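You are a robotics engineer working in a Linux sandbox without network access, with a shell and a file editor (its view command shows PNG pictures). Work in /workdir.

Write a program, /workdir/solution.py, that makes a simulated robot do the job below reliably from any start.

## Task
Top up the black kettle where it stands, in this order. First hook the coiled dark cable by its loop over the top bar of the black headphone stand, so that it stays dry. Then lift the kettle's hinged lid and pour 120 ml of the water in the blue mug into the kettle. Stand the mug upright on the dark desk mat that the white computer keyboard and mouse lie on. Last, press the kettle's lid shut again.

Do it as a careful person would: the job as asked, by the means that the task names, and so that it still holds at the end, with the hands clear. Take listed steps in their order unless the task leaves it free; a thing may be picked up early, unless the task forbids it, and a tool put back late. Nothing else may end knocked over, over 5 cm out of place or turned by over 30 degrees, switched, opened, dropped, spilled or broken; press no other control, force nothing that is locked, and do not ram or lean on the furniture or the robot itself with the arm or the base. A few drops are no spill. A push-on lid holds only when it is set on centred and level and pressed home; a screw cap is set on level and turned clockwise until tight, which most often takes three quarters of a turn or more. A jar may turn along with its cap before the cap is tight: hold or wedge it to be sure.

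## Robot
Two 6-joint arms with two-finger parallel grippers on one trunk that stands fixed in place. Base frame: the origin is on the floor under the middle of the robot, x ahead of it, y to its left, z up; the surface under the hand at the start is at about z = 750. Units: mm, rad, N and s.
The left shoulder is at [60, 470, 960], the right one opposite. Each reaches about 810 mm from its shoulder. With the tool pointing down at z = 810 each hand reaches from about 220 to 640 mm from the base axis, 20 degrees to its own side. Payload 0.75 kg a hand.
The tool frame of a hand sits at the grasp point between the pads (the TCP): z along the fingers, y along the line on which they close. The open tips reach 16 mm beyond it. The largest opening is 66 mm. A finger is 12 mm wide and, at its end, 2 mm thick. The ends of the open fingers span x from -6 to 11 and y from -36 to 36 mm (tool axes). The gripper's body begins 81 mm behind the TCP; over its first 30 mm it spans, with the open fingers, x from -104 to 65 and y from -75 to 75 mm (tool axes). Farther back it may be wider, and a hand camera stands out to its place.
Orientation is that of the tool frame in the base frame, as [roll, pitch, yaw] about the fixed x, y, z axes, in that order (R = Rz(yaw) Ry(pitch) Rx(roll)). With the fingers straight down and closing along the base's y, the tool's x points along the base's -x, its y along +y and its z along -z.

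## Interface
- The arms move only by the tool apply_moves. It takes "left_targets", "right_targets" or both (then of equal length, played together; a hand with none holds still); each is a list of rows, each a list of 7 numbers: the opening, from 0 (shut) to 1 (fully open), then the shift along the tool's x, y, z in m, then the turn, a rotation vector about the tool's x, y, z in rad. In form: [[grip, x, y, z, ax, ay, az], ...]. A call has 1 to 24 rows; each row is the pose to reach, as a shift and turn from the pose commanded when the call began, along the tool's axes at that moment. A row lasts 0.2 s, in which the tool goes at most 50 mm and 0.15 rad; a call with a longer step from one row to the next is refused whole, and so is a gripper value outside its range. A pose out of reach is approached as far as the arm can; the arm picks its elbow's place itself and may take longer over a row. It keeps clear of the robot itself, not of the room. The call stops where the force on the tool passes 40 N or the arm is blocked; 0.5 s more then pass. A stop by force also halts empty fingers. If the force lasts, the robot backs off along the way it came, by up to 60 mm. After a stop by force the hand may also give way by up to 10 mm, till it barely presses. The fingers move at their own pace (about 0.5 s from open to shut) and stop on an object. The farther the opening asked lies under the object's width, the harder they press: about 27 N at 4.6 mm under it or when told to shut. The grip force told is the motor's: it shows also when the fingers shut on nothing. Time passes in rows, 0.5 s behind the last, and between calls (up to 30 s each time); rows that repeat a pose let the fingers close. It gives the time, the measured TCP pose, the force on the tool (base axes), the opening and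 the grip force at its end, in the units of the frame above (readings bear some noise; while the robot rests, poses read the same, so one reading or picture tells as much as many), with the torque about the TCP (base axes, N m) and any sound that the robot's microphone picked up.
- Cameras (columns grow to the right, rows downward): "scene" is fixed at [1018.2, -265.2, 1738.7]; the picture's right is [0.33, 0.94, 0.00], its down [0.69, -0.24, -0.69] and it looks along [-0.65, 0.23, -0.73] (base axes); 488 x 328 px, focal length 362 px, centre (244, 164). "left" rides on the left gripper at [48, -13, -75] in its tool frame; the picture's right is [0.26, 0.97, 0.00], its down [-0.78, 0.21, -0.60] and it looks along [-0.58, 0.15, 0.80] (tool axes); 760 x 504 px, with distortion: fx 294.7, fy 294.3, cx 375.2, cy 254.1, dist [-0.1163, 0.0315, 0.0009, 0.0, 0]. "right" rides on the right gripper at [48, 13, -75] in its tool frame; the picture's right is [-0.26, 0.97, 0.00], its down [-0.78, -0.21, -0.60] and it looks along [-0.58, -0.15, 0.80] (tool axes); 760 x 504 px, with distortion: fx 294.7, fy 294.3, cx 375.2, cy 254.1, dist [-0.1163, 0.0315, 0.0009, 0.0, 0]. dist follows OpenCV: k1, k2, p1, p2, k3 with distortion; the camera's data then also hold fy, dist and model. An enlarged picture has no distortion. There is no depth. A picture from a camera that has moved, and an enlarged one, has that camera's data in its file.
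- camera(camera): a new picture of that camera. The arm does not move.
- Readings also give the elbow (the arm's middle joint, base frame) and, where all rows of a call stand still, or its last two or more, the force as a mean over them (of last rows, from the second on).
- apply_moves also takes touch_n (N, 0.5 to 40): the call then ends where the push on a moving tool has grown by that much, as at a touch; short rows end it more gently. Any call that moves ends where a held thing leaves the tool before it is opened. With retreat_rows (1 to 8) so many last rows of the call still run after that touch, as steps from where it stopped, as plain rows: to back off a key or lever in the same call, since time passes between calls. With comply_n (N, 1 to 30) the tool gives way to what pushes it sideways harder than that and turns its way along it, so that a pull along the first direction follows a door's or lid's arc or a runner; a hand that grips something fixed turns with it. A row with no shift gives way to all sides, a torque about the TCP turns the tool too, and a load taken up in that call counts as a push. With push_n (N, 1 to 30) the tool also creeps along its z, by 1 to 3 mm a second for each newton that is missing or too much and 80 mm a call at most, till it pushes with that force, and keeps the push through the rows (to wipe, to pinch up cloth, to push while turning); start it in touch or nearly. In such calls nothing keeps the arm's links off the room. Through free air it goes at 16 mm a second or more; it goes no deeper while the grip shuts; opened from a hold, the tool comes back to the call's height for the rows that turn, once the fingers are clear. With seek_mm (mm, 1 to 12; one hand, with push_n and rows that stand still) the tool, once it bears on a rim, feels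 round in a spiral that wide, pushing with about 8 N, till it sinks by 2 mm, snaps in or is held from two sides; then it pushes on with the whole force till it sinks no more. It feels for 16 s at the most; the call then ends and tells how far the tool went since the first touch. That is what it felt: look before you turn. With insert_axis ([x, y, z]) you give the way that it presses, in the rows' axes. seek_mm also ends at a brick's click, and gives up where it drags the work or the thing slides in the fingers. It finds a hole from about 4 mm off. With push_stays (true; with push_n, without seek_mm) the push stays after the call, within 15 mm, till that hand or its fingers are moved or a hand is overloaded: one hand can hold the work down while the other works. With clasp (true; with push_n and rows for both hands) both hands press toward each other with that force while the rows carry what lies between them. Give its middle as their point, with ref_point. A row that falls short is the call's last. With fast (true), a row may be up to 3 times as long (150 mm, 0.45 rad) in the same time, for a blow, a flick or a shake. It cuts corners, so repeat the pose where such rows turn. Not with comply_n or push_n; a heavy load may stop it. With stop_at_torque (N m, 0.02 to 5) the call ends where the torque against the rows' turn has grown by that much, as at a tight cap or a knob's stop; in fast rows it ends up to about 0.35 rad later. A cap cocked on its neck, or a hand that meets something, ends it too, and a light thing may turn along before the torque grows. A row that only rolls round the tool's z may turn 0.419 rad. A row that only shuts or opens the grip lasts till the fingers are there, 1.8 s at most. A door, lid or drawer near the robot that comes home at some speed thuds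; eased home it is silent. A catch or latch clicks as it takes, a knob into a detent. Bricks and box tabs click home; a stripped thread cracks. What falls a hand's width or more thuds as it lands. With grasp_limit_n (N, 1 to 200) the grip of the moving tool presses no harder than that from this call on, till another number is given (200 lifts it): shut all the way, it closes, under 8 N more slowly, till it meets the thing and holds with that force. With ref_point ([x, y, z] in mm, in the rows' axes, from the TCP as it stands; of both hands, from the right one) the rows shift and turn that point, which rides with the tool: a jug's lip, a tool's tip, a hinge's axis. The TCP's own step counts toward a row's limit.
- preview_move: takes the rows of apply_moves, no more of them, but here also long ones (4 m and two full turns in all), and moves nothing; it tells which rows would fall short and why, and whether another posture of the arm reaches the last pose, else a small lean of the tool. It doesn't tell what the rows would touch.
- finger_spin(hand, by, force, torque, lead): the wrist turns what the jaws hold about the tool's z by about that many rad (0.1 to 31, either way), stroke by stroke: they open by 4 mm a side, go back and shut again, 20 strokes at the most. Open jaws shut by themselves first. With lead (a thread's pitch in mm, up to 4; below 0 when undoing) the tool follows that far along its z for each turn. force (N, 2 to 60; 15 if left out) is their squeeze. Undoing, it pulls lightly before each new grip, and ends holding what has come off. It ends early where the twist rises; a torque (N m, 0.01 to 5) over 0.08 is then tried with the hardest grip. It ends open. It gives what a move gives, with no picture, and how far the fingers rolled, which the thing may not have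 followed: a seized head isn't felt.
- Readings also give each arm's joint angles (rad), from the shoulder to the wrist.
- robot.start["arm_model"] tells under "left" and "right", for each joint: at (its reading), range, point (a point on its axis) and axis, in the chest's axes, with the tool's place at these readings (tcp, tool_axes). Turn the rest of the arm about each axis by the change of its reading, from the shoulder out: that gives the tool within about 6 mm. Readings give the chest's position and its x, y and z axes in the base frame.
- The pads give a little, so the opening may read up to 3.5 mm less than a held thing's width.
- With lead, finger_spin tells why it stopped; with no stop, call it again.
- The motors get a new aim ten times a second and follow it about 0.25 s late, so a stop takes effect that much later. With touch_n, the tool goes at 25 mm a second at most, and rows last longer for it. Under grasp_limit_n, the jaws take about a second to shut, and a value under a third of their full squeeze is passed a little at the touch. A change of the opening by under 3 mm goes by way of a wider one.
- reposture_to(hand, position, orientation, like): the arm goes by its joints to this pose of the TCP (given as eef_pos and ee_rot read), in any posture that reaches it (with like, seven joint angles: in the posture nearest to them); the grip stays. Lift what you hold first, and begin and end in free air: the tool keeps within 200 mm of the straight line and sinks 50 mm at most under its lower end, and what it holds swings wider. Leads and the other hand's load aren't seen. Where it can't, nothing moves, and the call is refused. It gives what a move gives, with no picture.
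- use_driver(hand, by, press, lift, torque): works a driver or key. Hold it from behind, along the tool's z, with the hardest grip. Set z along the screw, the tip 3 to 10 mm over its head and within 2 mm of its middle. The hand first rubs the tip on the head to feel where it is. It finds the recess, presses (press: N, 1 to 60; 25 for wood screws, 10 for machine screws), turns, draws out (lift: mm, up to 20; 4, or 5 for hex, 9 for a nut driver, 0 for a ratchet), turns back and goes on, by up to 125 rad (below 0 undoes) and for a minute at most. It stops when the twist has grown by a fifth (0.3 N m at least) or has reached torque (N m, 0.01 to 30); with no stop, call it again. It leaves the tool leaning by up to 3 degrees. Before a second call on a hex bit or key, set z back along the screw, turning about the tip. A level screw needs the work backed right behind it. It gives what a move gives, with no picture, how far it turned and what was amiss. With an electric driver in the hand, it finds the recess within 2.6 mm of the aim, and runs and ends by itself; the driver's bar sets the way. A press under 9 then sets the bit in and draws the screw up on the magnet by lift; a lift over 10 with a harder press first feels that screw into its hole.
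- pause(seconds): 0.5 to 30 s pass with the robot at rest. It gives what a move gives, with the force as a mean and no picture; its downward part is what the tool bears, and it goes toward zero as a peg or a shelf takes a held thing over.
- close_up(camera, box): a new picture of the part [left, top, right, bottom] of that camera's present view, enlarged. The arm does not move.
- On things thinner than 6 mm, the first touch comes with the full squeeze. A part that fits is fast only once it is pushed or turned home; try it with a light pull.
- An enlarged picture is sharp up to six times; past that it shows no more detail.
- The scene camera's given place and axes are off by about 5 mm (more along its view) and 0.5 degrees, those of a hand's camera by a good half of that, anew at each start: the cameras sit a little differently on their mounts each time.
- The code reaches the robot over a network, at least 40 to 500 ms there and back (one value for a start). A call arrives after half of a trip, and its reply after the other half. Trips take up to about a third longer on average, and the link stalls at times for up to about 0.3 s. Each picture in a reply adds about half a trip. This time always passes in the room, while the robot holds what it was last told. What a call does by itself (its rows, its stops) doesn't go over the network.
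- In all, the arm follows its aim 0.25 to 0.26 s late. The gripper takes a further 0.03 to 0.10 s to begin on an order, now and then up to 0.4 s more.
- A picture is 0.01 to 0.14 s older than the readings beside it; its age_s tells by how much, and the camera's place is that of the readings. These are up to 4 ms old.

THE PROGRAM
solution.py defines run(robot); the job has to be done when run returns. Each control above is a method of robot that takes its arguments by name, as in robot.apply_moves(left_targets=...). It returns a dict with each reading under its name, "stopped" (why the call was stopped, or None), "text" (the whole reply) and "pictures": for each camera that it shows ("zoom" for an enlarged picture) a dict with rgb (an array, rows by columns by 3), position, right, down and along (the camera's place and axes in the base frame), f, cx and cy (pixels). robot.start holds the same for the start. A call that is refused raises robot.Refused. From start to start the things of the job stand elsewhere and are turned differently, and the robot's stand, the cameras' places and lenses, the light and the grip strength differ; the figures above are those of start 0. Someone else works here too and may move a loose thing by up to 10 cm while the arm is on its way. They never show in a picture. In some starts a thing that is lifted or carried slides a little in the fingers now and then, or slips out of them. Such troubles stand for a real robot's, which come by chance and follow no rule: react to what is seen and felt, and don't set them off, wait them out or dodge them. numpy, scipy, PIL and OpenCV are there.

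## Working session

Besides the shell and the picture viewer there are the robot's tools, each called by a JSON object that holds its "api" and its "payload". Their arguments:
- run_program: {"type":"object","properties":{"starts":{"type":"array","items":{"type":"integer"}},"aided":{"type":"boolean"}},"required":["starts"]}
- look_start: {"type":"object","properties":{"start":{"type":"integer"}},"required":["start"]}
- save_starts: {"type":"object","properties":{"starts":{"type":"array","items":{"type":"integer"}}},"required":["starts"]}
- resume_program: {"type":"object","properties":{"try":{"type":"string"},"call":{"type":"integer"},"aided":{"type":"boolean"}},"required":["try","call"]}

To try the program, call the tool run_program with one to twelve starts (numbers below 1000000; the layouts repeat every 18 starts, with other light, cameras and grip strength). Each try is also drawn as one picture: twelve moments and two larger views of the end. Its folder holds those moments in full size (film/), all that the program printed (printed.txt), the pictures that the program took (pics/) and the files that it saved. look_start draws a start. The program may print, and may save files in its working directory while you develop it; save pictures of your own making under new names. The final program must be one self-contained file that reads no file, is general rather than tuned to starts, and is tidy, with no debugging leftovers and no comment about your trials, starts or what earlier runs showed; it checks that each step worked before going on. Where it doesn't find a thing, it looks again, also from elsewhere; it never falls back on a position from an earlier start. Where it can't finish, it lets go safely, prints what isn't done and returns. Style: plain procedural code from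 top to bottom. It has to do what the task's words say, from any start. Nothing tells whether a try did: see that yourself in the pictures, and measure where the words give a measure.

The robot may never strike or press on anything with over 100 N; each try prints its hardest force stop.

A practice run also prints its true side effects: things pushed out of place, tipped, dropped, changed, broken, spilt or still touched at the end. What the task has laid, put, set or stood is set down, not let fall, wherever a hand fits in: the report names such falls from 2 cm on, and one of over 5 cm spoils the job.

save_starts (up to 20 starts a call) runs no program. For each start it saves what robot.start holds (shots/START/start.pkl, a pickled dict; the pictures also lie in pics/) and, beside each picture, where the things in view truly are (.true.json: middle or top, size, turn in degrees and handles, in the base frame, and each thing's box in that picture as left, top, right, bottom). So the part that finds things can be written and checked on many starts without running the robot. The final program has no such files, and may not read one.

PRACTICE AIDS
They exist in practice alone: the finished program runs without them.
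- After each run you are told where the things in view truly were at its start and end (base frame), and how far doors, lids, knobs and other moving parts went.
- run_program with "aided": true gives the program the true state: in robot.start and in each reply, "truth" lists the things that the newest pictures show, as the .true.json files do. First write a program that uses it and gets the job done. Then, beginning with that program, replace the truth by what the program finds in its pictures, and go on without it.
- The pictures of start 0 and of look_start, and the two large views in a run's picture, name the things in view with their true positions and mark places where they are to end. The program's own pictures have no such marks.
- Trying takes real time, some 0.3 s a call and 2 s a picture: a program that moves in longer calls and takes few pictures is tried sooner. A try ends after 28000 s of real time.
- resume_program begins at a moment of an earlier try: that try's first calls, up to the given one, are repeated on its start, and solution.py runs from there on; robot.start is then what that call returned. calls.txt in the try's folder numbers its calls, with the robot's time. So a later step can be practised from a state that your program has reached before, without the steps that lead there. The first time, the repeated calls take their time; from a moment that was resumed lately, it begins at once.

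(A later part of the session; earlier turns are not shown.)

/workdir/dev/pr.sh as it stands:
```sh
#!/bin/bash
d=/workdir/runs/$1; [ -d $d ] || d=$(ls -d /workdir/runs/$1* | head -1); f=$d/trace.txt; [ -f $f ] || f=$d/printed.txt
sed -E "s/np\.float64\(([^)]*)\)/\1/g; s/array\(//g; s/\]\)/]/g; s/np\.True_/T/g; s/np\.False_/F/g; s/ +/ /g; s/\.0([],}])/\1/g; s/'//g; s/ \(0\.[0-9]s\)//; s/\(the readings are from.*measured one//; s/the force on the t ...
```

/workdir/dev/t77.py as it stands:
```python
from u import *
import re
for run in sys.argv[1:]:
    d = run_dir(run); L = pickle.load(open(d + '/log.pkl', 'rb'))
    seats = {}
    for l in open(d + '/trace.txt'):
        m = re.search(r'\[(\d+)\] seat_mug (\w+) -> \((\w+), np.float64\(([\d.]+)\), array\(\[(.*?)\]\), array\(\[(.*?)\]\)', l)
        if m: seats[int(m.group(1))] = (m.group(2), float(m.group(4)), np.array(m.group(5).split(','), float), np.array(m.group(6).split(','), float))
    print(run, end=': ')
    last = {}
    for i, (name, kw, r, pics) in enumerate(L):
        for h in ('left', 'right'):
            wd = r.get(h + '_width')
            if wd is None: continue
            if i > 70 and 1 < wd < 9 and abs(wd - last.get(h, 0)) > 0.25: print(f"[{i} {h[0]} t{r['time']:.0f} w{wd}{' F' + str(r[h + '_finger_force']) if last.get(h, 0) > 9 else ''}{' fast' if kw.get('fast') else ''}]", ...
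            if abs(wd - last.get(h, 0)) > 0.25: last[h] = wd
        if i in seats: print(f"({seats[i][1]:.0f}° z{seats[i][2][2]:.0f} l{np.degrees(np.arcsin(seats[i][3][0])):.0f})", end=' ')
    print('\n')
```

View /workdir/pics/m.png

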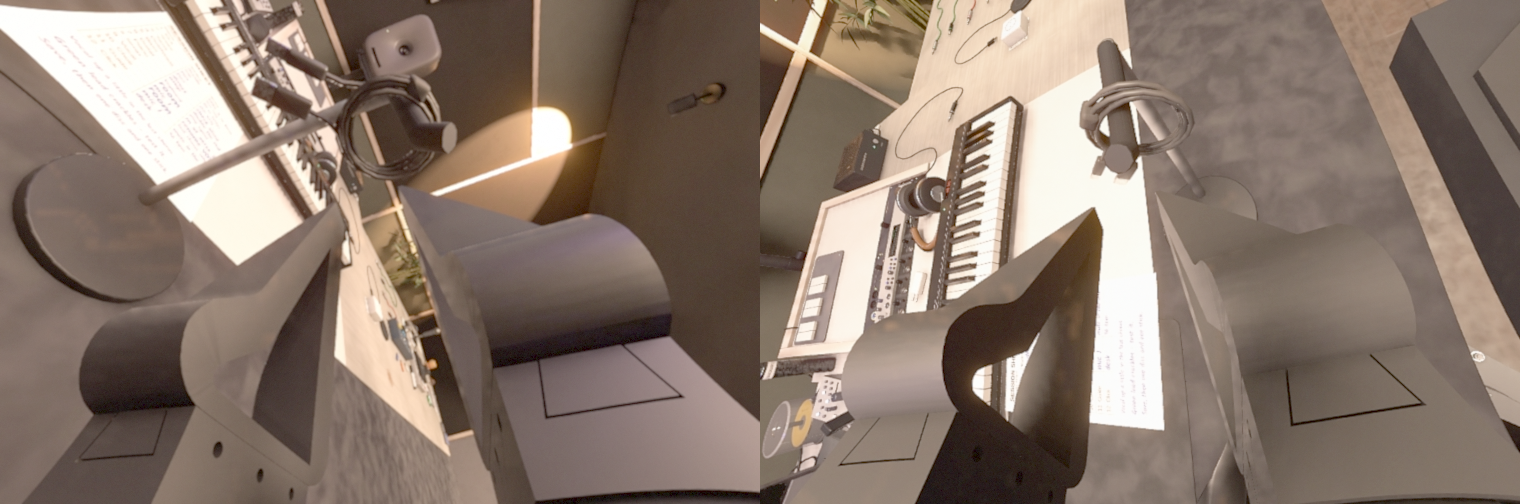

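{"api": "run_program", "payload": {"starts": [103,104,105,106,107,108,125,126,143,144], "aided": true}}

```text
start 103: the program ran to its end; ended at 387 s after 155 calls; force stops 0; side effects: none; picture: runs/040_start103/film.png
truly, at the start (base frame, mm): coiled cable middle [304.0, -214.0, 757.0], turned 97.0 degrees; headphone stand top [462.0, -352.0, 1020.0], turned -90.0 degrees; kettle lid middle [355.0, 8.0, 949.0], turned to -0.0 degrees (shut 0.0, open 82.0); mug middle [308.0, 275.0, 797.0], turned 9.0 degrees; kettle middle [382.0, -2.0, 848.0], turned -20.0 degrees; desk mat middle [716.0, 355.0, 751.0], turned -91.0 degrees; kettle switch middle [372.0, -101.0, 772.0], turned to -0.0 degrees (shut 0.0, open 14.0); headphone stand middle [471.0, -352.0, 890.0], turned -90.0 degrees
truly, at the end (base frame, mm): coiled cable middle [448.0, -360.0, 982.0], turned -89.0 degrees; headphone stand top [462.0, -352.0, 1020.0], turned -90.0 degrees; kettle lid middle [357.0, 8.0, 949.0], turned to -0.0 degrees (shut 0.0, open 82.0); mug middle [617.0, 363.0, 800.0], turned 133.0 degrees; kettle middle [383.0, -1.0, 848.0], turned -18.0 degrees; desk mat middle [716.0, 355.0, 751.0], turned -91.0 degrees
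truly, parts that move: kettle lid turns from 0 (shut) to 82 (open) degrees: -0 at the start, -0 to 81.9 on the way, -0 at the end; kettle switch turns from 0 (shut) to 14 (open) degrees: -0 at the start, -0 to -0 on the way, 0 at the end; arrow right key slides from 0 (shut) to 2 (open) mm: -0 at the start, -0 to -0 on the way, -0 at the end; arrow down key slides from 0 (shut) to 2 (open) mm: -0 at the start, -0 to -0 on the way, -0 at the end; arrow left key slides from 0 (shut) to 2 (open) mm: -0 at the start, -0 to -0 on the way, -0 at the end; number pad zero key slides from 0 (shut) to 2 (open) mm: -0 at the start, -0 to -0 on the way, -0 at the end; right ctrl key slides from 0 (shut) to 2 (open) mm: -0 at the start, -0 to -0 on the way, -0 at the end; number pad point key slides from 0 (shut) to 2 (open) mm: -0 at the start, -0 to -0 on the way, -0 at the end
poured 118 ml

start 104: the program ran to its end; ended at 857 s after 344 calls; force stops 0; side effects: none; picture: runs/040_start104/film.png
truly, at the start (base frame, mm): coiled cable middle [259.0, -167.0, 757.0], turned -48.0 degrees; headphone stand top [404.0, -349.0, 1020.0], turned -137.0 degrees; kettle lid middle [390.0, 35.0, 949.0], turned to -0.0 degrees (shut 0.0, open 82.0); mug middle [336.0, 344.0, 797.0], turned 31.0 degrees; kettle middle [362.0, 32.0, 848.0], turned -172.0 degrees; desk mat middle [666.0, 355.0, 751.0], turned -91.0 degrees; kettle switch middle [325.0, 124.0, 772.0], turned to -0.0 degrees (shut 0.0, open 14.0); headphone stand middle [410.0, -355.0, 890.0], turned -137.0 degrees
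truly, at the end (base frame, mm): coiled cable middle [394.0, -342.0, 977.0], turned -138.0 degrees; headphone stand top [404.0, -349.0, 1020.0], turned -137.0 degrees; kettle lid middle [340.0, 28.0, 1006.0], turned to 81.9 degrees (shut 0.0, open 82.0); mug middle [560.0, 261.0, 800.0], turned 146.0 degrees; kettle middle [362.0, 32.0, 848.0], turned -172.0 degrees; desk mat middle [666.0, 355.0, 751.0], turned -91.0 degrees; headphone stand middle [410.0, -355.0, 890.0], turned -137.0 degrees
truly, parts that move: kettle lid turns from 0 (shut) to 82 (open) degrees: -0 at the start, -0 to 81.9 on the way, 81.9 at the end; kettle switch turns from 0 (shut) to 14 (open) degrees: -0 at the start, -0 to -0 on the way, 0 at the end; menu key slides from 0 (shut) to 2 (open) mm: -0 at the start, -0 to -0 on the way, -0 at the end; right ctrl key slides from 0 (shut) to 2 (open) mm: -0 at the start, -0 to -0 on the way, -0 at the end; right alt key slides from 0 (shut) to 2 (open) mm: -0 at the start, -0 to -0 on the way, -0 at the end; arrow left key slides from 0 (shut) to 2 (open) mm: -0 at the start, -0 to -0 on the way, -0 at the end; arrow down key slides from 0 (shut) to 2 (open) mm: -0 at the start, -0 to -0 on the way, -0 at the end; arrow right key slides from 0 (shut) to 2 (open) mm: -0 at the start, -0 to -0 on the way, -0 at the end
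    raise RuntimeError(f"only {poured:.0f} ml are poured")
RuntimeError: only 108 ml are poured

start 105: the program ran to its end; ended at 412 s after 156 calls; force stops 0; side effects: none; picture: runs/040_start105/film.png
truly, at the start (base frame, mm): coiled cable middle [265.0, -53.0, 757.0], turned -128.0 degrees; headphone stand top [370.0, -277.0, 1020.0], turned 37.0 degrees; kettle lid middle [421.0, 7.0, 949.0], turned to -0.0 degrees (shut 0.0, open 82.0); mug middle [356.0, 237.0, 797.0], turned -107.0 degrees; kettle middle [420.0, -21.0, 848.0], turned -90.0 degrees; desk mat middle [666.0, 355.0, 751.0], turned -91.0 degrees; headphone stand middle [365.0, -270.0, 890.0], turned 37.0 degrees; kettle switch middle [323.0, -45.0, 772.0], turned to -0.0 degrees (shut 0.0, open 14.0)
truly, at the end (base frame, mm): coiled cable middle [368.0, -289.0, 983.0], turned -143.0 degrees; headphone stand top [370.0, -277.0, 1020.0], turned 37.0 degrees; kettle lid middle [417.0, 3.0, 949.0], turned to -0.0 degrees (shut 0.0, open 82.0); mug middle [579.0, 211.0, 800.0], turned -75.0 degrees; kettle middle [418.0, -25.0, 848.0], turned -87.0 degrees; desk mat middle [666.0, 355.0, 751.0], turned -91.0 degrees; headphone stand middle [365.0, -270.0, 890.0], turned 37.0 degrees
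truly, parts that move: kettle lid turns from 0 (shut) to 82 (open) degrees: -0 at the start, -0 to 81.9 on the way, -0 at the end; kettle switch turns from 0 (shut) to 14 (open) degrees: -0 at the start, -0 to -0 on the way, 0 at the end; menu key slides from 0 (shut) to 2 (open) mm: -0 at the start, -0 to -0 on the way, -0 at the end; right ctrl key slides from 0 (shut) to 2 (open) mm: -0 at the start, -0 to -0 on the way, -0 at the end; right alt key slides from 0 (shut) to 2 (open) mm: -0 at the start, -0 to -0 on the way, -0 at the end; arrow left key slides from 0 (shut) to 2 (open) mm: -0 at the start, -0 to -0 on the way, -0 at the end; arrow down key slides from 0 (shut) to 2 (open) mm: -0 at the start, -0 to -0 on the way, -0 at the end; space key slides from 0 (shut) to 2 (open) mm: -0 at the start, -0 to -0 on the way, -0 at the end
poured 120 ml

start 106: the program ran to its end; ended at 403 s after 155 calls; force stops 0; side effects: none; picture: runs/040_start106/film.png
truly, at the start (base frame, mm): coiled cable middle [241.0, -180.0, 757.0], turned -76.0 degrees; headphone stand top [423.0, -252.0, 1021.0], turned -90.0 degrees; kettle lid middle [362.0, 71.0, 949.0], turned to -0.0 degrees (shut 0.0, open 82.0); mug middle [385.0, 340.0, 797.0], turned -28.0 degrees; kettle middle [334.0, 65.0, 848.0], turned -167.0 degrees; desk mat middle [666.0, 355.0, 751.0], turned -91.0 degrees; kettle switch middle [289.0, 153.0, 772.0], turned to -0.0 degrees (shut 0.0, open 14.0); headphone stand middle [435.0, -251.0, 891.0], turned -90.0 degrees
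truly, at the end (base frame, mm): coiled cable middle [415.0, -243.0, 983.0], turned 99.0 degrees; headphone stand top [423.0, -252.0, 1021.0], turned -90.0 degrees; kettle lid middle [364.0, 70.0, 949.0], turned to -0.0 degrees (shut 0.0, open 82.0); mug middle [568.0, 300.0, 800.0], turned 129.0 degrees; kettle middle [337.0, 65.0, 848.0], turned -169.0 degrees; desk mat middle [666.0, 355.0, 751.0], turned -91.0 degrees; kettle switch middle [294.0, 155.0, 772.0], turned to 0.0 degrees (shut 0.0, open 14.0)
truly, parts that move: kettle lid turns from 0 (shut) to 82 (open) degrees: -0 at the start, -0 to 81.8 on the way, -0 at the end; kettle switch turns from 0 (shut) to 14 (open) degrees: -0 at the start, -0 to -0 on the way, 0 at the end; menu key slides from 0 (shut) to 2 (open) mm: -0 at the start, -0 to -0 on the way, -0 at the end; right ctrl key slides from 0 (shut) to 2 (open) mm: -0 at the start, -0 to -0 on the way, -0 at the end; right alt key slides from 0 (shut) to 2 (open) mm: -0 at the start, -0 to -0 on the way, -0 at the end; arrow left key slides from 0 (shut) to 2 (open) mm: -0 at the start, -0 to -0 on the way, -0 at the end; arrow down key slides from 0 (shut) to 2 (open) mm: -0 at the start, -0 to -0 on the way, -0 at the end; space key slides from 0 (shut) to 2 (open) mm: -0 at the start, -0 to -0 on the way, -0 at the end
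poured 116 ml

start 107: the program ran to its end; ended at 770 s after 255 calls; force stops 0; side effects: none; picture: runs/040_start107/film.png
truly, at the start (base frame, mm): coiled cable middle [302.0, -253.0, 757.0], turned 167.0 degrees; headphone stand top [428.0, -384.0, 1020.0], turned 170.0 degrees; kettle lid middle [353.0, -51.0, 949.0], turned to -0.0 degrees (shut 0.0, open 82.0); mug middle [375.0, 329.0, 797.0], turned 71.0 degrees; kettle middle [345.0, -24.0, 848.0], turned 106.0 degrees; desk mat middle [666.0, 305.0, 751.0], turned -91.0 degrees; kettle switch middle [432.0, 26.0, 772.0], turned to -0.0 degrees (shut 0.0, open 14.0)
truly, at the end (base frame, mm): coiled cable middle [436.0, -366.0, 977.0], turned -17.0 degrees; headphone stand top [428.0, -384.0, 1020.0], turned 170.0 degrees; kettle lid middle [352.0, -51.0, 949.0], turned to -0.0 degrees (shut 0.0, open 82.0); mug middle [608.0, 253.0, 800.0], turned 55.0 degrees; kettle middle [345.0, -24.0, 848.0], turned 106.0 degrees; desk mat middle [666.0, 305.0, 751.0], turned -91.0 degrees; headphone stand middle [427.0, -393.0, 890.0], turned 170.0 degrees
truly, parts that move: kettle lid turns from 0 (shut) to 82 (open) degrees: -0 at the start, -0 to 81.9 on the way, -0 at the end; kettle switch turns from 0 (shut) to 14 (open) degrees: -0 at the start, -0 to -0 on the way, 0 at the end; right alt key slides from 0 (shut) to 2 (open) mm: -0 at the start, -0 to -0 on the way, -0 at the end; menu key slides from 0 (shut) to 2 (open) mm: -0 at the start, -0 to -0 on the way, -0 at the end; space key slides from 0 (shut) to 2 (open) mm: -0 at the start, -0 to -0 on the way, -0 at the end; right ctrl key slides from 0 (shut) to 2 (open) mm: -0 at the start, -0 to -0 on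 the way, -0 at the end; arrow left key slides from 0 (shut) to 2 (open) mm: -0 at the start, -0 to -0 on the way, -0 at the end; arrow down key slides from 0 (shut) to 2 (open) mm: -0 at the start, -0 to -0 on the way, -0 at the end
poured 116 ml

start 108: the program ran to its end; ended at 542 s after 202 calls; force stops 0; side effects: none; picture: runs/040_start108/film.png
truly, at the start (base frame, mm): coiled cable middle [379.0, -242.0, 757.0], turned -179.0 degrees; headphone stand top [398.0, -406.0, 1020.0], turned -55.0 degrees; kettle lid middle [433.0, -68.0, 949.0], turned to -0.0 degrees (shut 0.0, open 82.0); mug middle [370.0, 230.0, 797.0], turned -116.0 degrees; kettle middle [426.0, -41.0, 848.0], turned 104.0 degrees; desk mat middle [716.0, 305.0, 751.0], turned -91.0 degrees; headphone stand middle [405.0, -401.0, 890.0], turned -55.0 degrees
truly, at the end (base frame, mm): coiled cable middle [377.0, -417.0, 976.0], turned 120.0 degrees; headphone stand top [398.0, -406.0, 1020.0], turned -55.0 degrees; kettle lid middle [432.0, -68.0, 949.0], turned to -0.0 degrees (shut 0.0, open 82.0); mug middle [623.0, 246.0, 800.0], turned -103.0 degrees; kettle middle [426.0, -40.0, 848.0], turned 104.0 degrees; desk mat middle [716.0, 305.0, 751.0], turned -91.0 degrees; headphone stand middle [405.0, -401.0, 890.0], turned -55.0 degrees
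truly, parts that move: kettle lid turns from 0 (shut) to 82 (open) degrees: -0 at the start, -0 to 82 on the way, -0 at the end; kettle switch turns from 0 (shut) to 14 (open) degrees: -0 at the start, -0 to -0 on the way, 0 at the end; number pad comma key slides from 0 (shut) to 2 (open) mm: -0 at the start, -0 to -0 on the way, -0 at the end; number pad point key slides from 0 (shut) to 2 (open) mm: -0 at the start, -0 to -0 on the way, -0 at the end; mouse wheel turns from 0 (shut) to 360 (open) degrees: 0 at the start, 0 to 0 on the way, 0 at the end; mouse button slides from 0 (shut) to 1 (open) mm: -0 at the start, -0 to -0 on the way, -0 at the end; arrow down key slides from 0 (shut) to 2 (open) mm: -0 at the start, -0 to -0 on the way, -0 at the end; arrow right key slides from 0 (shut) to 2 (open) mm: -0 at the start, -0 to -0 on the way, -0 at the end
poured 116 ml

start 125: the program ran to its end; ended at 510 s after 201 calls; force stops 3, the hardest at 40 N; side effects: none; picture: runs/040_start125/film.png
truly, at the start (base frame, mm): coiled cable middle [302.0, -253.0, 757.0], turned 167.0 degrees; headphone stand top [428.0, -384.0, 1020.0], turned 170.0 degrees; kettle lid middle [353.0, -51.0, 949.0], turned to -0.0 degrees (shut 0.0, open 82.0); mug middle [375.0, 329.0, 797.0], turned 71.0 degrees; kettle middle [345.0, -24.0, 848.0], turned 106.0 degrees; desk mat middle [666.0, 305.0, 751.0], turned -91.0 degrees; kettle switch middle [432.0, 26.0, 772.0], turned to -0.0 degrees (shut 0.0, open 14.0); headphone stand middle [426.0, -393.0, 890.0], turned 170.0 degrees
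truly, at the end (base frame, mm): coiled cable middle [438.0, -375.0, 983.0], turned -4.0 degrees; headphone stand top [428.0, -384.0, 1020.0], turned 170.0 degrees; kettle lid middle [352.0, -51.0, 949.0], turned to -0.0 degrees (shut 0.0, open 82.0); mug middle [577.0, -89.0, 800.0], turned 11.0 degrees; kettle middle [345.0, -24.0, 848.0], turned 105.0 degrees; desk mat middle [666.0, 305.0, 751.0], turned -91.0 degrees; headphone stand middle [426.0, -393.0, 890.0], turned 170.0 degrees
truly, parts that move: kettle lid turns from 0 (shut) to 82 (open) degrees: -0 at the start, -0 to 81.9 on the way, -0 at the end; kettle switch turns from 0 (shut) to 14 (open) degrees: -0 at the start, -0 to -0 on the way, 0 at the end; right alt key slides from 0 (shut) to 2 (open) mm: -0 at the start, -0 to -0 on the way, -0 at the end; menu key slides from 0 (shut) to 2 (open) mm: -0 at the start, -0 to -0 on the way, -0 at the end; space key slides from 0 (shut) to 2 (open) mm: -0 at the start, -0 to -0 on the way, -0 at the end; right ctrl key slides from 0 (shut) to 2 (open) mm: -0 at the start, -0 to -0 on the way, -0 at the end; arrow left key slides from 0 (shut) to 2 (open) mm: -0 at the start, -0 to -0 on the way, -0 at the end; arrow down key slides from 0 (shut) to 2 (open) mm: -0 at the start, -0 to -0 on the way, -0 at the end
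poured 123 ml

start 126: the program ran to its end; ended at 516 s after 205 calls; force stops 0; side effects: none; picture: runs/040_start126/film.png
truly, at the start (base frame, mm): coiled cable middle [379.0, -242.0, 757.0], turned -179.0 degrees; headphone stand top [398.0, -406.0, 1020.0], turned -55.0 degrees; kettle lid middle [433.0, -68.0, 949.0], turned to -0.0 degrees (shut 0.0, open 82.0); mug middle [370.0, 230.0, 797.0], turned -116.0 degrees; kettle middle [426.0, -41.0, 848.0], turned 105.0 degrees; desk mat middle [716.0, 305.0, 751.0], turned -91.0 degrees; headphone stand middle [405.0, -401.0, 890.0], turned -55.0 degrees
truly, at the end (base frame, mm): coiled cable middle [386.0, -411.0, 975.0], turned 136.0 degrees; headphone stand top [398.0, -406.0, 1020.0], turned -55.0 degrees; kettle lid middle [432.0, -68.0, 949.0], turned to -0.0 degrees (shut 0.0, open 82.0); mug middle [625.0, 293.0, 800.0], turned -95.0 degrees; kettle middle [426.0, -40.0, 848.0], turned 104.0 degrees; desk mat middle [716.0, 305.0, 751.0], turned -91.0 degrees; headphone stand middle [405.0, -401.0, 890.0], turned -55.0 degrees
truly, parts that move: kettle lid turns from 0 (shut) to 82 (open) degrees: -0 at the start, -0 to 82 on the way, -0 at the end; kettle switch turns from 0 (shut) to 14 (open) degrees: -0 at the start, -0 to -0 on the way, 0 at the end; number pad comma key slides from 0 (shut) to 2 (open) mm: -0 at the start, -0 to -0 on the way, -0 at the end; mouse button slides from 0 (shut) to 1 (open) mm: -0 at the start, -0 to -0 on the way, -0 at the end; arrow down key slides from 0 (shut) to 2 (open) mm: -0 at the start, -0 to -0 on the way, -0 at the end; arrow right key slides from 0 (shut) to 2 (open) mm: -0 at the start, -0 to -0 on the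 way, -0 at the end; arrow left key slides from 0 (shut) to 2 (open) mm: -0 at the start, -0 to -0 on the way, -0 at the end; number pad zero key slides from 0 (shut) to 2 (open) mm: -0 at the start, -0 to -0 on the way, -0 at the end
poured 122 ml

start 143: the program ran to its end; ended at 445 s after 178 calls; force stops 0; side effects: none; picture: runs/040_start143/film.png
truly, at the start (base frame, mm): coiled cable middle [302.0, -253.0, 757.0], turned 167.0 degrees; headphone stand top [428.0, -384.0, 1020.0], turned 170.0 degrees; kettle lid middle [353.0, -51.0, 949.0], turned to -0.0 degrees (shut 0.0, open 82.0); mug middle [375.0, 329.0, 797.0], turned 71.0 degrees; kettle middle [345.0, -24.0, 848.0], turned 106.0 degrees; desk mat middle [666.0, 305.0, 751.0], turned -91.0 degrees; kettle switch middle [432.0, 26.0, 772.0], turned to -0.0 degrees (shut 0.0, open 14.0); headphone stand middle [426.0, -393.0, 890.0], turned 170.0 degrees
truly, at the end (base frame, mm): coiled cable middle [436.0, -370.0, 978.0], turned -23.0 degrees; headphone stand top [428.0, -384.0, 1020.0], turned 170.0 degrees; kettle lid middle [352.0, -51.0, 949.0], turned to -0.0 degrees (shut 0.0, open 82.0); mug middle [575.0, -50.0, 800.0], turned 31.0 degrees; kettle middle [345.0, -24.0, 848.0], turned 105.0 degrees; desk mat middle [666.0, 305.0, 751.0], turned -91.0 degrees; headphone stand middle [426.0, -393.0, 890.0], turned 170.0 degrees
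truly, parts that move: kettle lid turns from 0 (shut) to 82 (open) degrees: -0 at the start, -0 to 81.8 on the way, -0 at the end; kettle switch turns from 0 (shut) to 14 (open) degrees: -0 at the start, -0 to -0 on the way, 0 at the end; right alt key slides from 0 (shut) to 2 (open) mm: -0 at the start, -0 to -0 on the way, -0 at the end; menu key slides from 0 (shut) to 2 (open) mm: -0 at the start, -0 to -0 on the way, -0 at the end; space key slides from 0 (shut) to 2 (open) mm: -0 at the start, -0 to -0 on the way, -0 at the end; right ctrl key slides from 0 (shut) to 2 (open) mm: -0 at the start, -0 to -0 on the way, -0 at the end; alt key slides from 0 (shut) to 2 (open) mm: -0 at the start, -0 to -0 on the way, -0 at the end; arrow left key slides from 0 (shut) to 2 (open) mm: -0 at the start, -0 to -0 on the way, -0 at the end
poured 123 ml

start 144: the program ran to its end; ended at 437 s after 190 calls; force stops 0; side effects: mug blue tipped; spilled 178 ml or g; mug blue was dropped, not set down; something was spilt; picture: runs/040_start144/film.png
truly, at the start (base frame, mm): coiled cable middle [379.0, -242.0, 757.0], turned -179.0 degrees; headphone stand top [398.0, -406.0, 1020.0], turned -55.0 degrees; kettle lid middle [433.0, -68.0, 949.0], turned to -0.0 degrees (shut 0.0, open 82.0); mug middle [370.0, 230.0, 797.0], turned -116.0 degrees; kettle middle [426.0, -41.0, 848.0], turned 104.0 degrees; desk mat middle [716.0, 305.0, 751.0], turned -91.0 degrees; headphone stand middle [405.0, -401.0, 890.0], turned -55.0 degrees
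truly, at the end (base frame, mm): coiled cable middle [388.0, -409.0, 977.0], turned 130.0 degrees; headphone stand top [398.0, -406.0, 1020.0], turned -55.0 degrees; kettle lid middle [421.0, -20.0, 1006.0], turned to 81.8 degrees (shut 0.0, open 82.0); mug middle [273.0, -60.0, 778.0], turned -172.0 degrees; kettle middle [427.0, -41.0, 848.0], turned 105.0 degrees; desk mat middle [716.0, 305.0, 751.0], turned -91.0 degrees; headphone stand middle [405.0, -401.0, 890.0], turned -55.0 degrees
truly, parts that move: kettle lid turns from 0 (shut) to 82 (open) degrees: -0 at the start, -0 to 81.8 on the way, 81.8 at the end; kettle switch turns from 0 (shut) to 14 (open) degrees: -0 at the start, -0 to -0 on the way, 0 at the end; number pad comma key slides from 0 (shut) to 2 (open) mm: -0 at the start, -0 to -0 on the way, -0 at the end; number pad point key slides from 0 (shut) to 2 (open) mm: -0 at the start, -0 to -0 on the way, -0 at the end; mouse wheel turns from 0 (shut) to 360 (open) degrees: 0 at the start, 0 to 0 on the way, 0 at the end; mouse button slides from 0 (shut) to 1 (open) mm: -0 at the start, -0 to -0 on the way, -0 at the end; arrow down key slides from 0 (shut) to 2 (open) mm: -0 at the start, -0 to -0 on the way, -0 at the end; arrow right key slides from 0 (shut) to 2 (open) mm: -0 at the start, -0 to -0 on the way, -0 at the end
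    raise RuntimeError(f"the {name} can't be found")
RuntimeError: the mug can't be found
```

```bash
cd /workdir/dev; ./pr.sh 040_start104 | grep -v -E "fit_mug|refit|watch|travel|settings|confirm|pourings 150|glide 10|water_level" | sed -n '/== top_up/,$p' | cut -c1-170 | head -150
```

```text
== top_up
 [85] gauge -> 180.1
 [87] fit_kettle -> (True 0.48 [394.0 33.3 -170.6] 81.2 {[340 28 1006] now: 81.9})
 [93] grip 0 left -> 7.0
 [94] glide 4 left -> ([-1.17 0.6  -3.15] F [-2.5 0.2 -14.8] w 6.6)
 [96] seat_mug left -> (True 6.7 [3. 36. -7.] [0.39 0.07 -0.92] w 6.6 bend 99 F 15 {[330 342 807] 35 t8})
 [97] glide 8 left -> ([-1.17 -0.38 -1.15] F [-0.9 0.5 -15.9] w 6.6)
 [99] seat_mug left -> (True 1.1 [3. 38. -4.] [0.37 0.07 -0.93] w 6.6 bend 98 F 16 {[331 347 847] 35 t3})
CHECKPOINT take_mug call 99
 [99] pourings 400 left -> (-0.58 [136.  69.7 80. ])
 [103] seat_mug left -> (True 26.2 [5. 37. -7.] [0.38 0.06 -0.92] w 5.9 bend 76 F 18 {[399 198 996] 60 t26})
 [104] fit_kettle -> (True 0.7 [396.0 29.1 -174.3] 79.6 {[340 28 1006] now: 81.9})
 [104] pourings 400 left -> (-0.46 [136.  71.6 80. ])
 [108] seat_mug left -> (True 40.2 [8. 34. -13.] [0.36 0.03 -0.93] w 5.3 bend 58 F 26 {[444 33 1010] 68 t37})
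 [109] fit_kettle -> (True 0.69 [395.4  29.5 -174.5 ] 79.7 {[340 28 1006] now: 81.9})
 [109] over_kettle left -> True (4.5s)
 [109] sweep_to_keep 180.1 120.1 0.7330382858376184 -> 64.0
 [110] glide 5 left -> ([1.16 -1.79 -7.36] F [21.8 -17.7 -1] w 5.2)
 [112] pourings 400 left -> (-0.59 [136.  73.3 80. ])
 [115] seat_mug left -> (True 40.9 [10. 33. -15.] [0.34 -0.01 -0.94] w 5 bend 60 F 26 {[444 34 1012] 70 t36})
 [116] fit_kettle -> (True 0.68 [395.6 29.4 -174.3] 79.6 {[340 28 1006] now: 81.9})
 [116] over_kettle left -> True (1.1s)
 [116] sweep_to_keep 127.7 60.1 0.7330382858376184 -> 76.5
 [117] glide 5 left -> ([0.42 -0.26 -2.49] F [15.5 -11.6 -0.5] w 5.0)
CHECKPOINT pour call 119
 [123] seat_mug left -> (True 3.9 [10. 35. -10.] [0.33 -0.07 -0.94] w 5 bend 60 F 24 {[558 288 858] 152 t4})
 [124] glide 8 left -> ([0.49 -1.26 2. ] F [5.4 -1.1 2.3] w 5.0)
 [126] seat_mug left -> (True 0.5 [10. 35. -10.] [0.33 -0.07 -0.94] w 5 bend 65 F 6 {[559 292 818] 152 t1})
 [127] glide 2.5 left -> ([0.86 -0.62 6.63] F [2.5 0.8 10.2] w 5.0)
 [128] grip 44.0 left -> 43.8
 [129] glide 8 left -> ([-0.1  -1.52 0.04] F [-3.7 0.9 -9.1] w 43.8)
CHECKPOINT set_mug call 129
 [134] gauge -> 87.7 (1.0s)
 [136] fit_kettle -> (True 0.52 [393.5 33.3  -170.7] 78.4 {[340 28 1006] now: 81.9})
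 [143] grip 0 left -> 8.0
 [144] glide 4 left -> ([-3.89 -0.01 -13.0] F [-1.6 1.4 -13.5] w 7.6)
 [146] seat_mug left -> (True 1.7 [6. 36. -11.] [0.45 0.04 -0.89] w 7.6 bend 75 F 14 {[555 289 805] 154 t1})
 [147] glide 8 left -> ([-1.01 -0.11 -3.92] F [-1.3 -0.4 -14.1] w 7.6)
 [149] seat_mug left -> (True 0.4 [6. 36. -11.] [0.45 0.04 -0.89] w 7.6 bend 73 F 14 {[552 287 841] 155 t1})
CHECKPOINT take_mug call 149
 [149] pourings 400 left -> (-0.4 [136.  68.2 80. ])
 [153] seat_mug left -> (True 25.3 [6. 36. -10.] [0.45 0.03 -0.89] w 7.5 bend 56 F 28 {[447 106 1019] 74 t25})
 [154] fit_kettle -> (True 0.68 [396.9 28.7 -174.3] 79.4 {[340 28 1006] now: 81.9})
 [154] pourings 400 left -> (-0.41 [136.  68.7 80. ])
 [157] seat_mug left -> (True 41 [6. 36. -11.] [0.45 0.01 -0.89] w 7.3 bend 61 F 2 {[448 33 1016] 63 t41})
 [158] fit_kettle -> (True 0.68 [396.1 29.  -174.3] 79.4 {[340 28 1006] now: 81.9})
 [158] over_kettle left -> True (3.3s)
 [158] sweep_to_keep 87.7 60.1 0.7330382858376184 -> 78.1
 [159] glide 5 left -> ([0.47 0.48 -3.18] F [6.6 -3.9 2.4] w 7.3)
CHECKPOINT pour call 161
 [165] seat_mug left -> (True 6.2 [6. 37. -9.] [0.36 0.03 -0.93] w 6.5 bend 63 F 22 {[564 260 859] 145 t7})
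 [166] glide 8 left -> ([0.46 -0.52 1.84] F [-24 7 -2.9] w 6.5)
 [168] seat_mug left -> (True 0.5 [6. 37. -9.] [0.36 0.03 -0.93] w 6.5 bend 60 F 25 {[560 264 818] 145 t1})
 [169] glide 2.5 left -> ([1.44 0.19 6.58] F [5.2 0.6 9.5] w 6.4)
 [170] grip 44.0 left -> 44.1
 [171] glide 8 left -> ([1.16 -0.25 1.11] F [-2.9 0.8 -8.6] w 44.1)
CHECKPOINT set_mug call 171
 [176] gauge -> 79.4
 [178] fit_kettle -> (True 0.6 [393.4  32.0 -170.6] 80.1 {[340 28 1006] now: 81.9})
 [185] grip 0 left -> 7.7
 [186] glide 4 left -> ([-4.  0.92 -13.6] F [-2.8 2 -13.2] w 7.4)
 [188] seat_mug left -> (True 1.5 [6. 36. -11.] [0.46 0.04 -0.89] w 7.4 bend 70 F 14 {[556 262 805] 148 t1})
 [189] glide 8 left -> ([-0.47 1.43 -3.44] F [-0.1 -1.5 -14.2] w 7.3)
 [191] seat_mug left -> (True 0.1 [6. 36. -11.] [0.46 0.04 -0.89] w 7.3 bend 68 F 14 {[555 262 841] 148 t1})
CHECKPOINT take_mug call 191
 [191] pourings 400 left -> (-0.31 [136.  68.0 80. ])
 [195] seat_mug left -> (True 25.7 [6. 36. -10.] [0.46 0.03 -0.89] w 7.3 bend 55 F 22 {[444 102 1031] 76 t26})
 [196] fit_kettle -> (True 0.69 [396.8 28.9 -174.2] 79.4 {[340 28 1006] now: 81.9})
 [196] pourings 400 left -> (-0.32 [136.  68.5 80. ])
 [199] seat_mug left -> (True 41 [6. 36. -10.] [0.45 0.02 -0.89] w 7.5 bend 61 F 10 {[449 30 1009] 63 t41})
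 [200] fit_kettle -> (True 0.68 [396.3 29.0 -174.3] 79.4 {[340 28 1006] now: 81.9})
 [200] over_kettle left -> True (3.3s)
 [200] sweep_to_keep 79.4 60.1 0.7330382858376184 -> 77.2
 [201] glide 5 left -> ([-0.77 -0.95 -3.82] F [16.3 -13.2 -1.1] w 7.5)
CHECKPOINT pour call 203
 [207] seat_mug left -> (True 6 [6. 37. -9.] [0.37 0.03 -0.93] w 6.7 bend 62 F 24 {[563 259 860] 144 t7})
 [208] glide 8 left -> ([-0.13 -0.5  1.08] F [-24.8 6.5 -3.7] w 6.7)
 [210] seat_mug left -> (True 0.6 [6. 37. -9.] [0.37 0.03 -0.93] w 6.7 bend 60 F 26 {[559 264 817] 145 t1})
 [211] glide 2.5 left -> ([1.3  0.01 6.68] F [-1.3 2 8.9] w 6.0)
 [212] grip 44.0 left -> 44.1
 [213] glide 8 left -> ([1.92 -0.46 0.83] F [1.3 -0.6 -7.1] w 44.1)
CHECKPOINT set_mug call 213
 [218] gauge -> 77.6
 [220] fit_kettle -> (True 0.59 [393.5 33.2 -170.7] 78.3 {[340 28 1006] now: 81.9})
 [227] grip 0 left -> 7.4
 [228] glide 4 left -> ([-3.21 2.27 -12.8] F [-0.4 -1.3 -13.1] w 6.9)
 [230] seat_mug left -> (True 4.4 [4. 37. -8.] [0.43 0.08 -0.9 ] w 6.9 bend 69 F 13 {[560 265 802] 148 t5})
 [231] glide 8 left -> ([-0.84 0.43 -4.28] F [-2.8 0.6 -13.6] w 6.6)
 [233] seat_mug left -> (True 2.5 [3. 37. -6.] [0.38 0.08 -0.92] w 6.6 bend 63 F 14 {[556 263 837] 148 t2})
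CHECKPOINT take_mug call 233
 [233] pourings 400 left -> (-0.63 [136.  57.8 105. ])
 [237] seat_mug left -> (True 24.1 [5. 37. -7.] [0.39 0.07 -0.92] w 5.8 bend 58 F 11 {[436 114 1032] 91 t24})
 [238] fit_kettle -> (True 0.71 [396.2 29.0 -174.4] 79.4 {[340 28 1006] now: 81.9})
 [238] pourings 400 left -> (-0.61 [136.  59.6 105. ])
 [241] seat_mug left -> (True 39.9 [7. 35. -11.] [0.38 0.03 -0.92] w 5.6 bend 58 F 28 {[445 31 1032] 78 t38})
 [242] fit_kettle -> (True 0.69 [395.9 29.1 -174.3] 79.4 {[340 28 1006] now: 81.9})
 [242] over_kettle left -> True (2.5s)
 [242] sweep_to_keep 77.6 60.1 0.7330382858376184 -> 76.9
 [243] glide 5 left -> ([0.62 0.53 -0.09] F [20.7 -15.3 1.5] w 5.5)
CHECKPOINT pour call 245
 [249] seat_mug left -> (True 5.6 [9. 35. -10.] [0.35 -0.06 -0.94] w 5.3 bend 61 F 2 {[559 286 863] 152 t6})
 [250] glide 8 left -> ([0.11 -0.31 1.18] F [4.8 0.6 2.4] w 5.3)
 [252] seat_mug left -> (True 0.4 [9. 35. -10.] [0.35 -0.06 -0.94] w 5.3 bend 65 F 5 {[559 293 817] 152 t1})
 [253] glide 2.5 left -> ([1.45 0.22 6.28] F [5.7 0.4 9.8] w 5.2)
 [254] grip 44.0 left -> 43.6
 [255] glide 8 left -> ([0.35 -0.41 1.45] F [-3.5 0.6 -8.2] w 43.6)
CHECKPOINT set_mug call 255
 [260] gauge -> 74.8
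 [262] fit_kettle -> (True 0.6 [392.9 33.6 -170.5] 79.9 {[340 28 1006] now: 81.9})
 [269] grip 0 left -> 7.1
 [270] glide 4 left -> ([-3.57 2.03 -12.0] F [-2.4 -0.6 -13.5] w 6.6)
 [272] seat_mug left -> (True 5.5 [4. 37. -7.] [0.41 0.09 -0.91] w 6.6 bend 74 F 14 {[560 293 802] 156 t6})
 [273] glide 8 left -> ([-1.47 -0.07 -4.21] F [-1.4 -1.1 -13.6] w 6.1)
 [275] seat_mug left -> (True 0.8 [5. 38. -6.] [0.39 0.09 -0.91] w 6.1 bend 68 F 14 {[553 288 839] 158 t1})
CHECKPOINT take_mug call 275
 [275] pourings 400 left -> (-0.41 [136.  71.2 80. ])
 [279] seat_mug left -> (True 25 [6. 37. -7.] [0.39 0.06 -0.92] w 5.5 bend 60 F 24 {[431 125 1023] 82 t25})
 [280] fit_kettle -> (True 0.7 [396.3 29.0 -174.3] 79.4 {[340 28 1006] now: 81.9})
 [280] pourings 400 left -> (-0.43 [136.  72.6 80. ])
 [283] seat_mug left -> (True 40.2 [9. 34. -13.] [0.37 0.02 -0.93] w 5 bend 57 F 12 {[442 32 1011] 68 t36})
 [284] fit_kettle -> (True 0.67 [395.8 29.3  -174.4] 79.5 {[340 28 1006] now: 81.9})
 [284] over_kettle left -> True (3.4s)
 [284] sweep_to_keep 74.8 60.1 0.7330382858376184 -> 79.1
 [285] glide 5 left -> ([1.87 -0.07 -7.85] F [22.1 -17.4 0.3] w 4.9)
CHECKPOINT pour call 287
 [291] seat_mug left -> (True 5.7 [10. 35. -10.] [0.35 -0.07 -0.93] w 5.1 bend 61 F 6 {[557 286 860] 152 t6})
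 [292] glide 8 left -> ([-0.17 -0.9  1.12] F [4.8 -0.5 3] w 5.1)
 [294] seat_mug left -> (True 0.5 [10. 35. -10.] [0.35 -0.07 -0.93] w 5.1 bend 66 F 6 {[558 292 817] 153 t1})
 [295] glide 2.5 left -> ([0.52 0.05 6.39] F [2.5 0.5 9.2] w 5.1)
 [296] grip 44.0 left -> 43.9
 [297] glide 8 left -> ([0.56 -0.23 1.58] F [-3 1.4 -9.2] w 43.9)
CHECKPOINT set_mug call 297
 [302] gauge -> 73.9
 [304] fit_kettle -> (True 0.62 [393.3 32.4 -172. ] 80.5 {[340 28 1006] now: 81.9})
 [311] grip 0 left -> 8.0
 [312] glide 4 left -> ([-3.8  -0.24 -13.6] F [-0.3 1.1 -13.3] w 7.5)
 [314] seat_mug left -> (True 1.5 [6. 36. -11.] [0.45 0.04 -0.89] w 7.5 bend 74 F 13 {[554 288 805] 155 t1})
 [315] glide 8 left -> ([-1.38 -0.21 -4.22] F [-2 0.1 -15] w 7.6)
 [317] seat_mug left -> (True 0.2 [5. 36. -11.] [0.45 0.04 -0.89] w 7.6 bend 73 F 15 {[552 285 840] 155 t1})
CHECKPOINT take_mug call 317
 [317] pourings 400 left -> (-0.33 [136.  67.9 80. ])
 [321] seat_mug left -> (True 25.1 [6. 36. -11.] [0.45 0.03 -0.89] w 7.4 bend 56 F 25 {[446 105 1018] 75 t25})
 [322] fit_kettle -> (True 0.68 [396.3 29.3 -174.2] 79.5 {[340 28 1006] now: 81.9})
 [322] pourings 400 left -> (-0.33 [136.  68.6 80. ])
 [325] seat_mug left -> (True 41.7 [6. 36. -10.] [0.45 0.02 -0.89] w 7.5 bend 61 F 3 {[450 31 1016] 63 t42})
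 [326] fit_kettle -> (True 0.69 [395.5 29.5 -174.4] 79.6 {[340 28 1006] now: 81.9})
 [326] over_kettle left -> True (3.2s)
 [326] sweep_to_keep 73.9 60.1 0.7330382858376184 -> 78.9
 [327] glide 5 left -> ([0.1  -0.03 -0.41] F [6.3 -3.4 3.6] w 7.5)
CHECKPOINT pour call 329
```

```bash
cd /workdir/dev; ./pr.sh 040_start144 | grep -v -E "fit_mug|refit|watch|settings|pourings 150|glide 10|water_level" | sed -n '/== top_up/,$p' | cut -c1-170 | head -70; python3 t77.py 040_start144
```

```text
== top_up
 [83] travel 45 left -> True
 [84] confirm mug -> (True 0.57 [380.3 249.4 -115.0] 751.5 {[370 230 797] -116 t0})
 [86] travel left -> True
 [86] gauge -> 180.1 (1.0s)
 [87] travel left -> True
 [88] confirm mug -> (True 0.48 [380.4 250.0 -114.0] 750.9 {[370 230 797] -116 t0})
 [90] confirm mug -> (True 0.5 [380.0 249.8 -113.9] 751.1 {[370 230 797] -116 t0})
 [92] grip 0 left -> 7.4
 [93] glide 4 left -> ([-1.15 1.67 -4.94] F [-0.9 0.1 -14.7] w 7.4)
 [95] seat_mug left -> (True 3.6 [4. -35. -11.] [0.45 -0.04 -0.89] w 7.4 bend 96 F 15 {[365 231 809] -120 t3})
 [96] glide 8 left -> ([-0.68 0.87 -2.17] F [13.1 -5.9 -10.5] w 7.4)
 [98] seat_mug left -> (True 0.9 [4. -35. -11.] [0.45 -0.04 -0.89] w 7.4 bend 97 F 18 {[367 230 846] -119 t0})
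CHECKPOINT take_mug call 98
 [99] travel 18 left -> True
 [101] seat_mug left -> (True 0.6 [4. -35. -11.] [0.44 -0.04 -0.9 ] w 7.4 bend 90 F 8 {[278 70 858] -125 t1})
 [102] glide 8 left -> ([-1.44 0.01 -0.02] F [3.2 -1.8 2.2] w 6.9)
 [104] seat_mug left -> (True 4.7 [3. -36. -8.] [0.37 -0.06 -0.93] w 6.9 bend 93 F 4 {[271 69 810] -127 t5})
 [105] glide 2.5 left -> ([-0.62 -0.84 6.28] F [3.6 0.9 17.1] w 6.9)
 [106] grip 44.0 left -> 43.7
 [107] glide 8 left -> ([-1.01 -0.47 3.89] F [-0.8 0.2 -9.3] w 43.7)
CHECKPOINT set_mug call 107
 [108] travel left -> True
 [109] travel 45 right -> True
 [110] fit_kettle -> (True 0.61 [438.8 -67.8 103.8] 81.8 {[420 -20 1006] now: 81.8})
 [112] travel right -> True
 [113] confirm mug -> (True 0.61 [291.2 87.1 -126.4] 750.6 {[275 71 797] -126 t0})
 [115] confirm mug -> (True 0.58 [291.1 87.1 -129. ] 749.9 {[275 71 797] -126 t0})
 [117] grip 0 right -> 7.7
 [118] glide 4 right -> ([-3.54 -1.8  -12.5] F [3.4 10.1 -12.2] w 6.3)
 [120] seat_mug right -> (True 5.1 [5. -34. -10.] [0.38 -0.02 -0.92] w 6.3 bend 65 F 16 {[276 74 799] -133 t6})
 [121] glide 8 right -> ([3.23 -0.8  4.27] F [1.9 7.1 -6.3] w 0.0)
 [122] seat_mug right -> (False 1 [5. -34. -10.] [0.38 -0.02 -0.92] w 0 bend 60 F 10 {[287 63 797] -131 t0})
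 [123] grip 44.0 right -> 44.3
 [124] glide 8 right -> ([0.89 0.63 0.88] F [-1.8 -2.4 -9.4] w 44.3)
 [126] search mug -> ([304.9 77.7 -132.3] 0.51 {[287 63 797] -131 t0})
 [127] travel right -> True
 [128] confirm mug -> (True 0.61 [305.0 77.1 -133.7] 751.2 {[287 63 797] -131 t0})
 [130] confirm mug -> (True 0.58 [304.9 77.5 -133.6] 750.2 {[287 63 797] -131 t0})
 [132] grip 0 right -> 7.5
 [133] glide 4 right -> ([-2.17 -3.08 -14.9] F [2.5 6.7 -14] w 6.6)
 [135] seat_mug right -> (True 2.3 [7. -33. -10.] [0.43 -0.01 -0.9 ] w 6.6 bend 61 F 16 {[289 62 799] -137 t3})
 [136] glide 8 right -> ([0.55 -1.61 -6.49] F [1.4 6.5 -13.4] w 6.6)
 [138] seat_mug right -> (True 0.9 [7. -34. -10.] [0.43 -0.01 -0.9 ] w 6.6 bend 59 F 15 {[288 62 832] -137 t1})
CHECKPOINT take_mug call 138
 [138] pourings 400 right -> (-0.45 [168.  -87.0 55. ])
 STOP call 139 stopped in row 20 (right hand): the held thing left the tool; the commanded pose is now the measured one
 SOUND call 139 heard: thud
 [141] seat_mug right -> (False 3.6 [7. -34. -10.] [0.43 -0.01 -0.9 ] w 0 bend 44 F 10 {[273 -60 778] -172 t89})
 [142] grip 44.0 right -> 44.0
 [142] glide 8 right -> (out of reach off [0. 0. -70.] F [0.9 0.1 1.3] w 44.0)
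 [144] search mug -> ([285.0 -41.9 -49.6] 0.31 {[273 -60 778] -172 t89})
 [145] travel 45 right -> True
 [147] search mug -> ([335.6 133.7 2.84] 0.14 {[273 -60 778] -172 t89})
 [148] travel 45 right -> True
 [150] search mug -> ([228.4 -81.3 10.8] 0.19 {[273 -60 778] -172 t89})
 [151] travel 45 right -> True
 [153] search mug -> ([285.5 -58.9 51.6] 0.24 {[273 -60 778] -172 t89})
 [154] travel 45 right -> True
 [156] search mug -> ([208.7 -52.2 -0.4 ] 0.24 {[273 -60 778] -172 t89})
 [157] travel 45 right -> True
 [159] search mug -> ([287.3 -45.5 -45.7] 0.21 {[273 -60 778] -172 t89})
 [160] travel 45 right -> True
 [162] search mug -> ([283.8 -41.3 -54.6] 0.26 {[273 -60 778] -172 t89})
 [164] travel right -> True
 [170] search mug -> ([221.0 -425.1 6.18] 0.19 {[273 -60 778] -172 t89}) (1.4s)
 [172] search mug -> ([342.1 -406.8 -7.53] 0.18 {[273 -60 778] -172 t89})
 [173] travel 45 right -> True
 [175] search mug -> ([223.6 -424.9  -152.6] 0.26 {[273 -60 778] -172 t89})
 [176] travel 45 right -> True
040_start144: [92 l t291 w7.4 F22.9] (4° z-11 l27) (1° z-11 l27) (1° z-11 l26) [102 l t305 w6.9] (5° z-8 l22) [117 r t341 w7.7 F22.9] [118 r t344 w6.3] (5° z-10 l22) (1° z-10 l22) [132 r t364 w7.5 F23.0] [133 r t366 w6.6] (2° z-10 l25) (1° z-10 l25) (4° z-10 l25) 
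```

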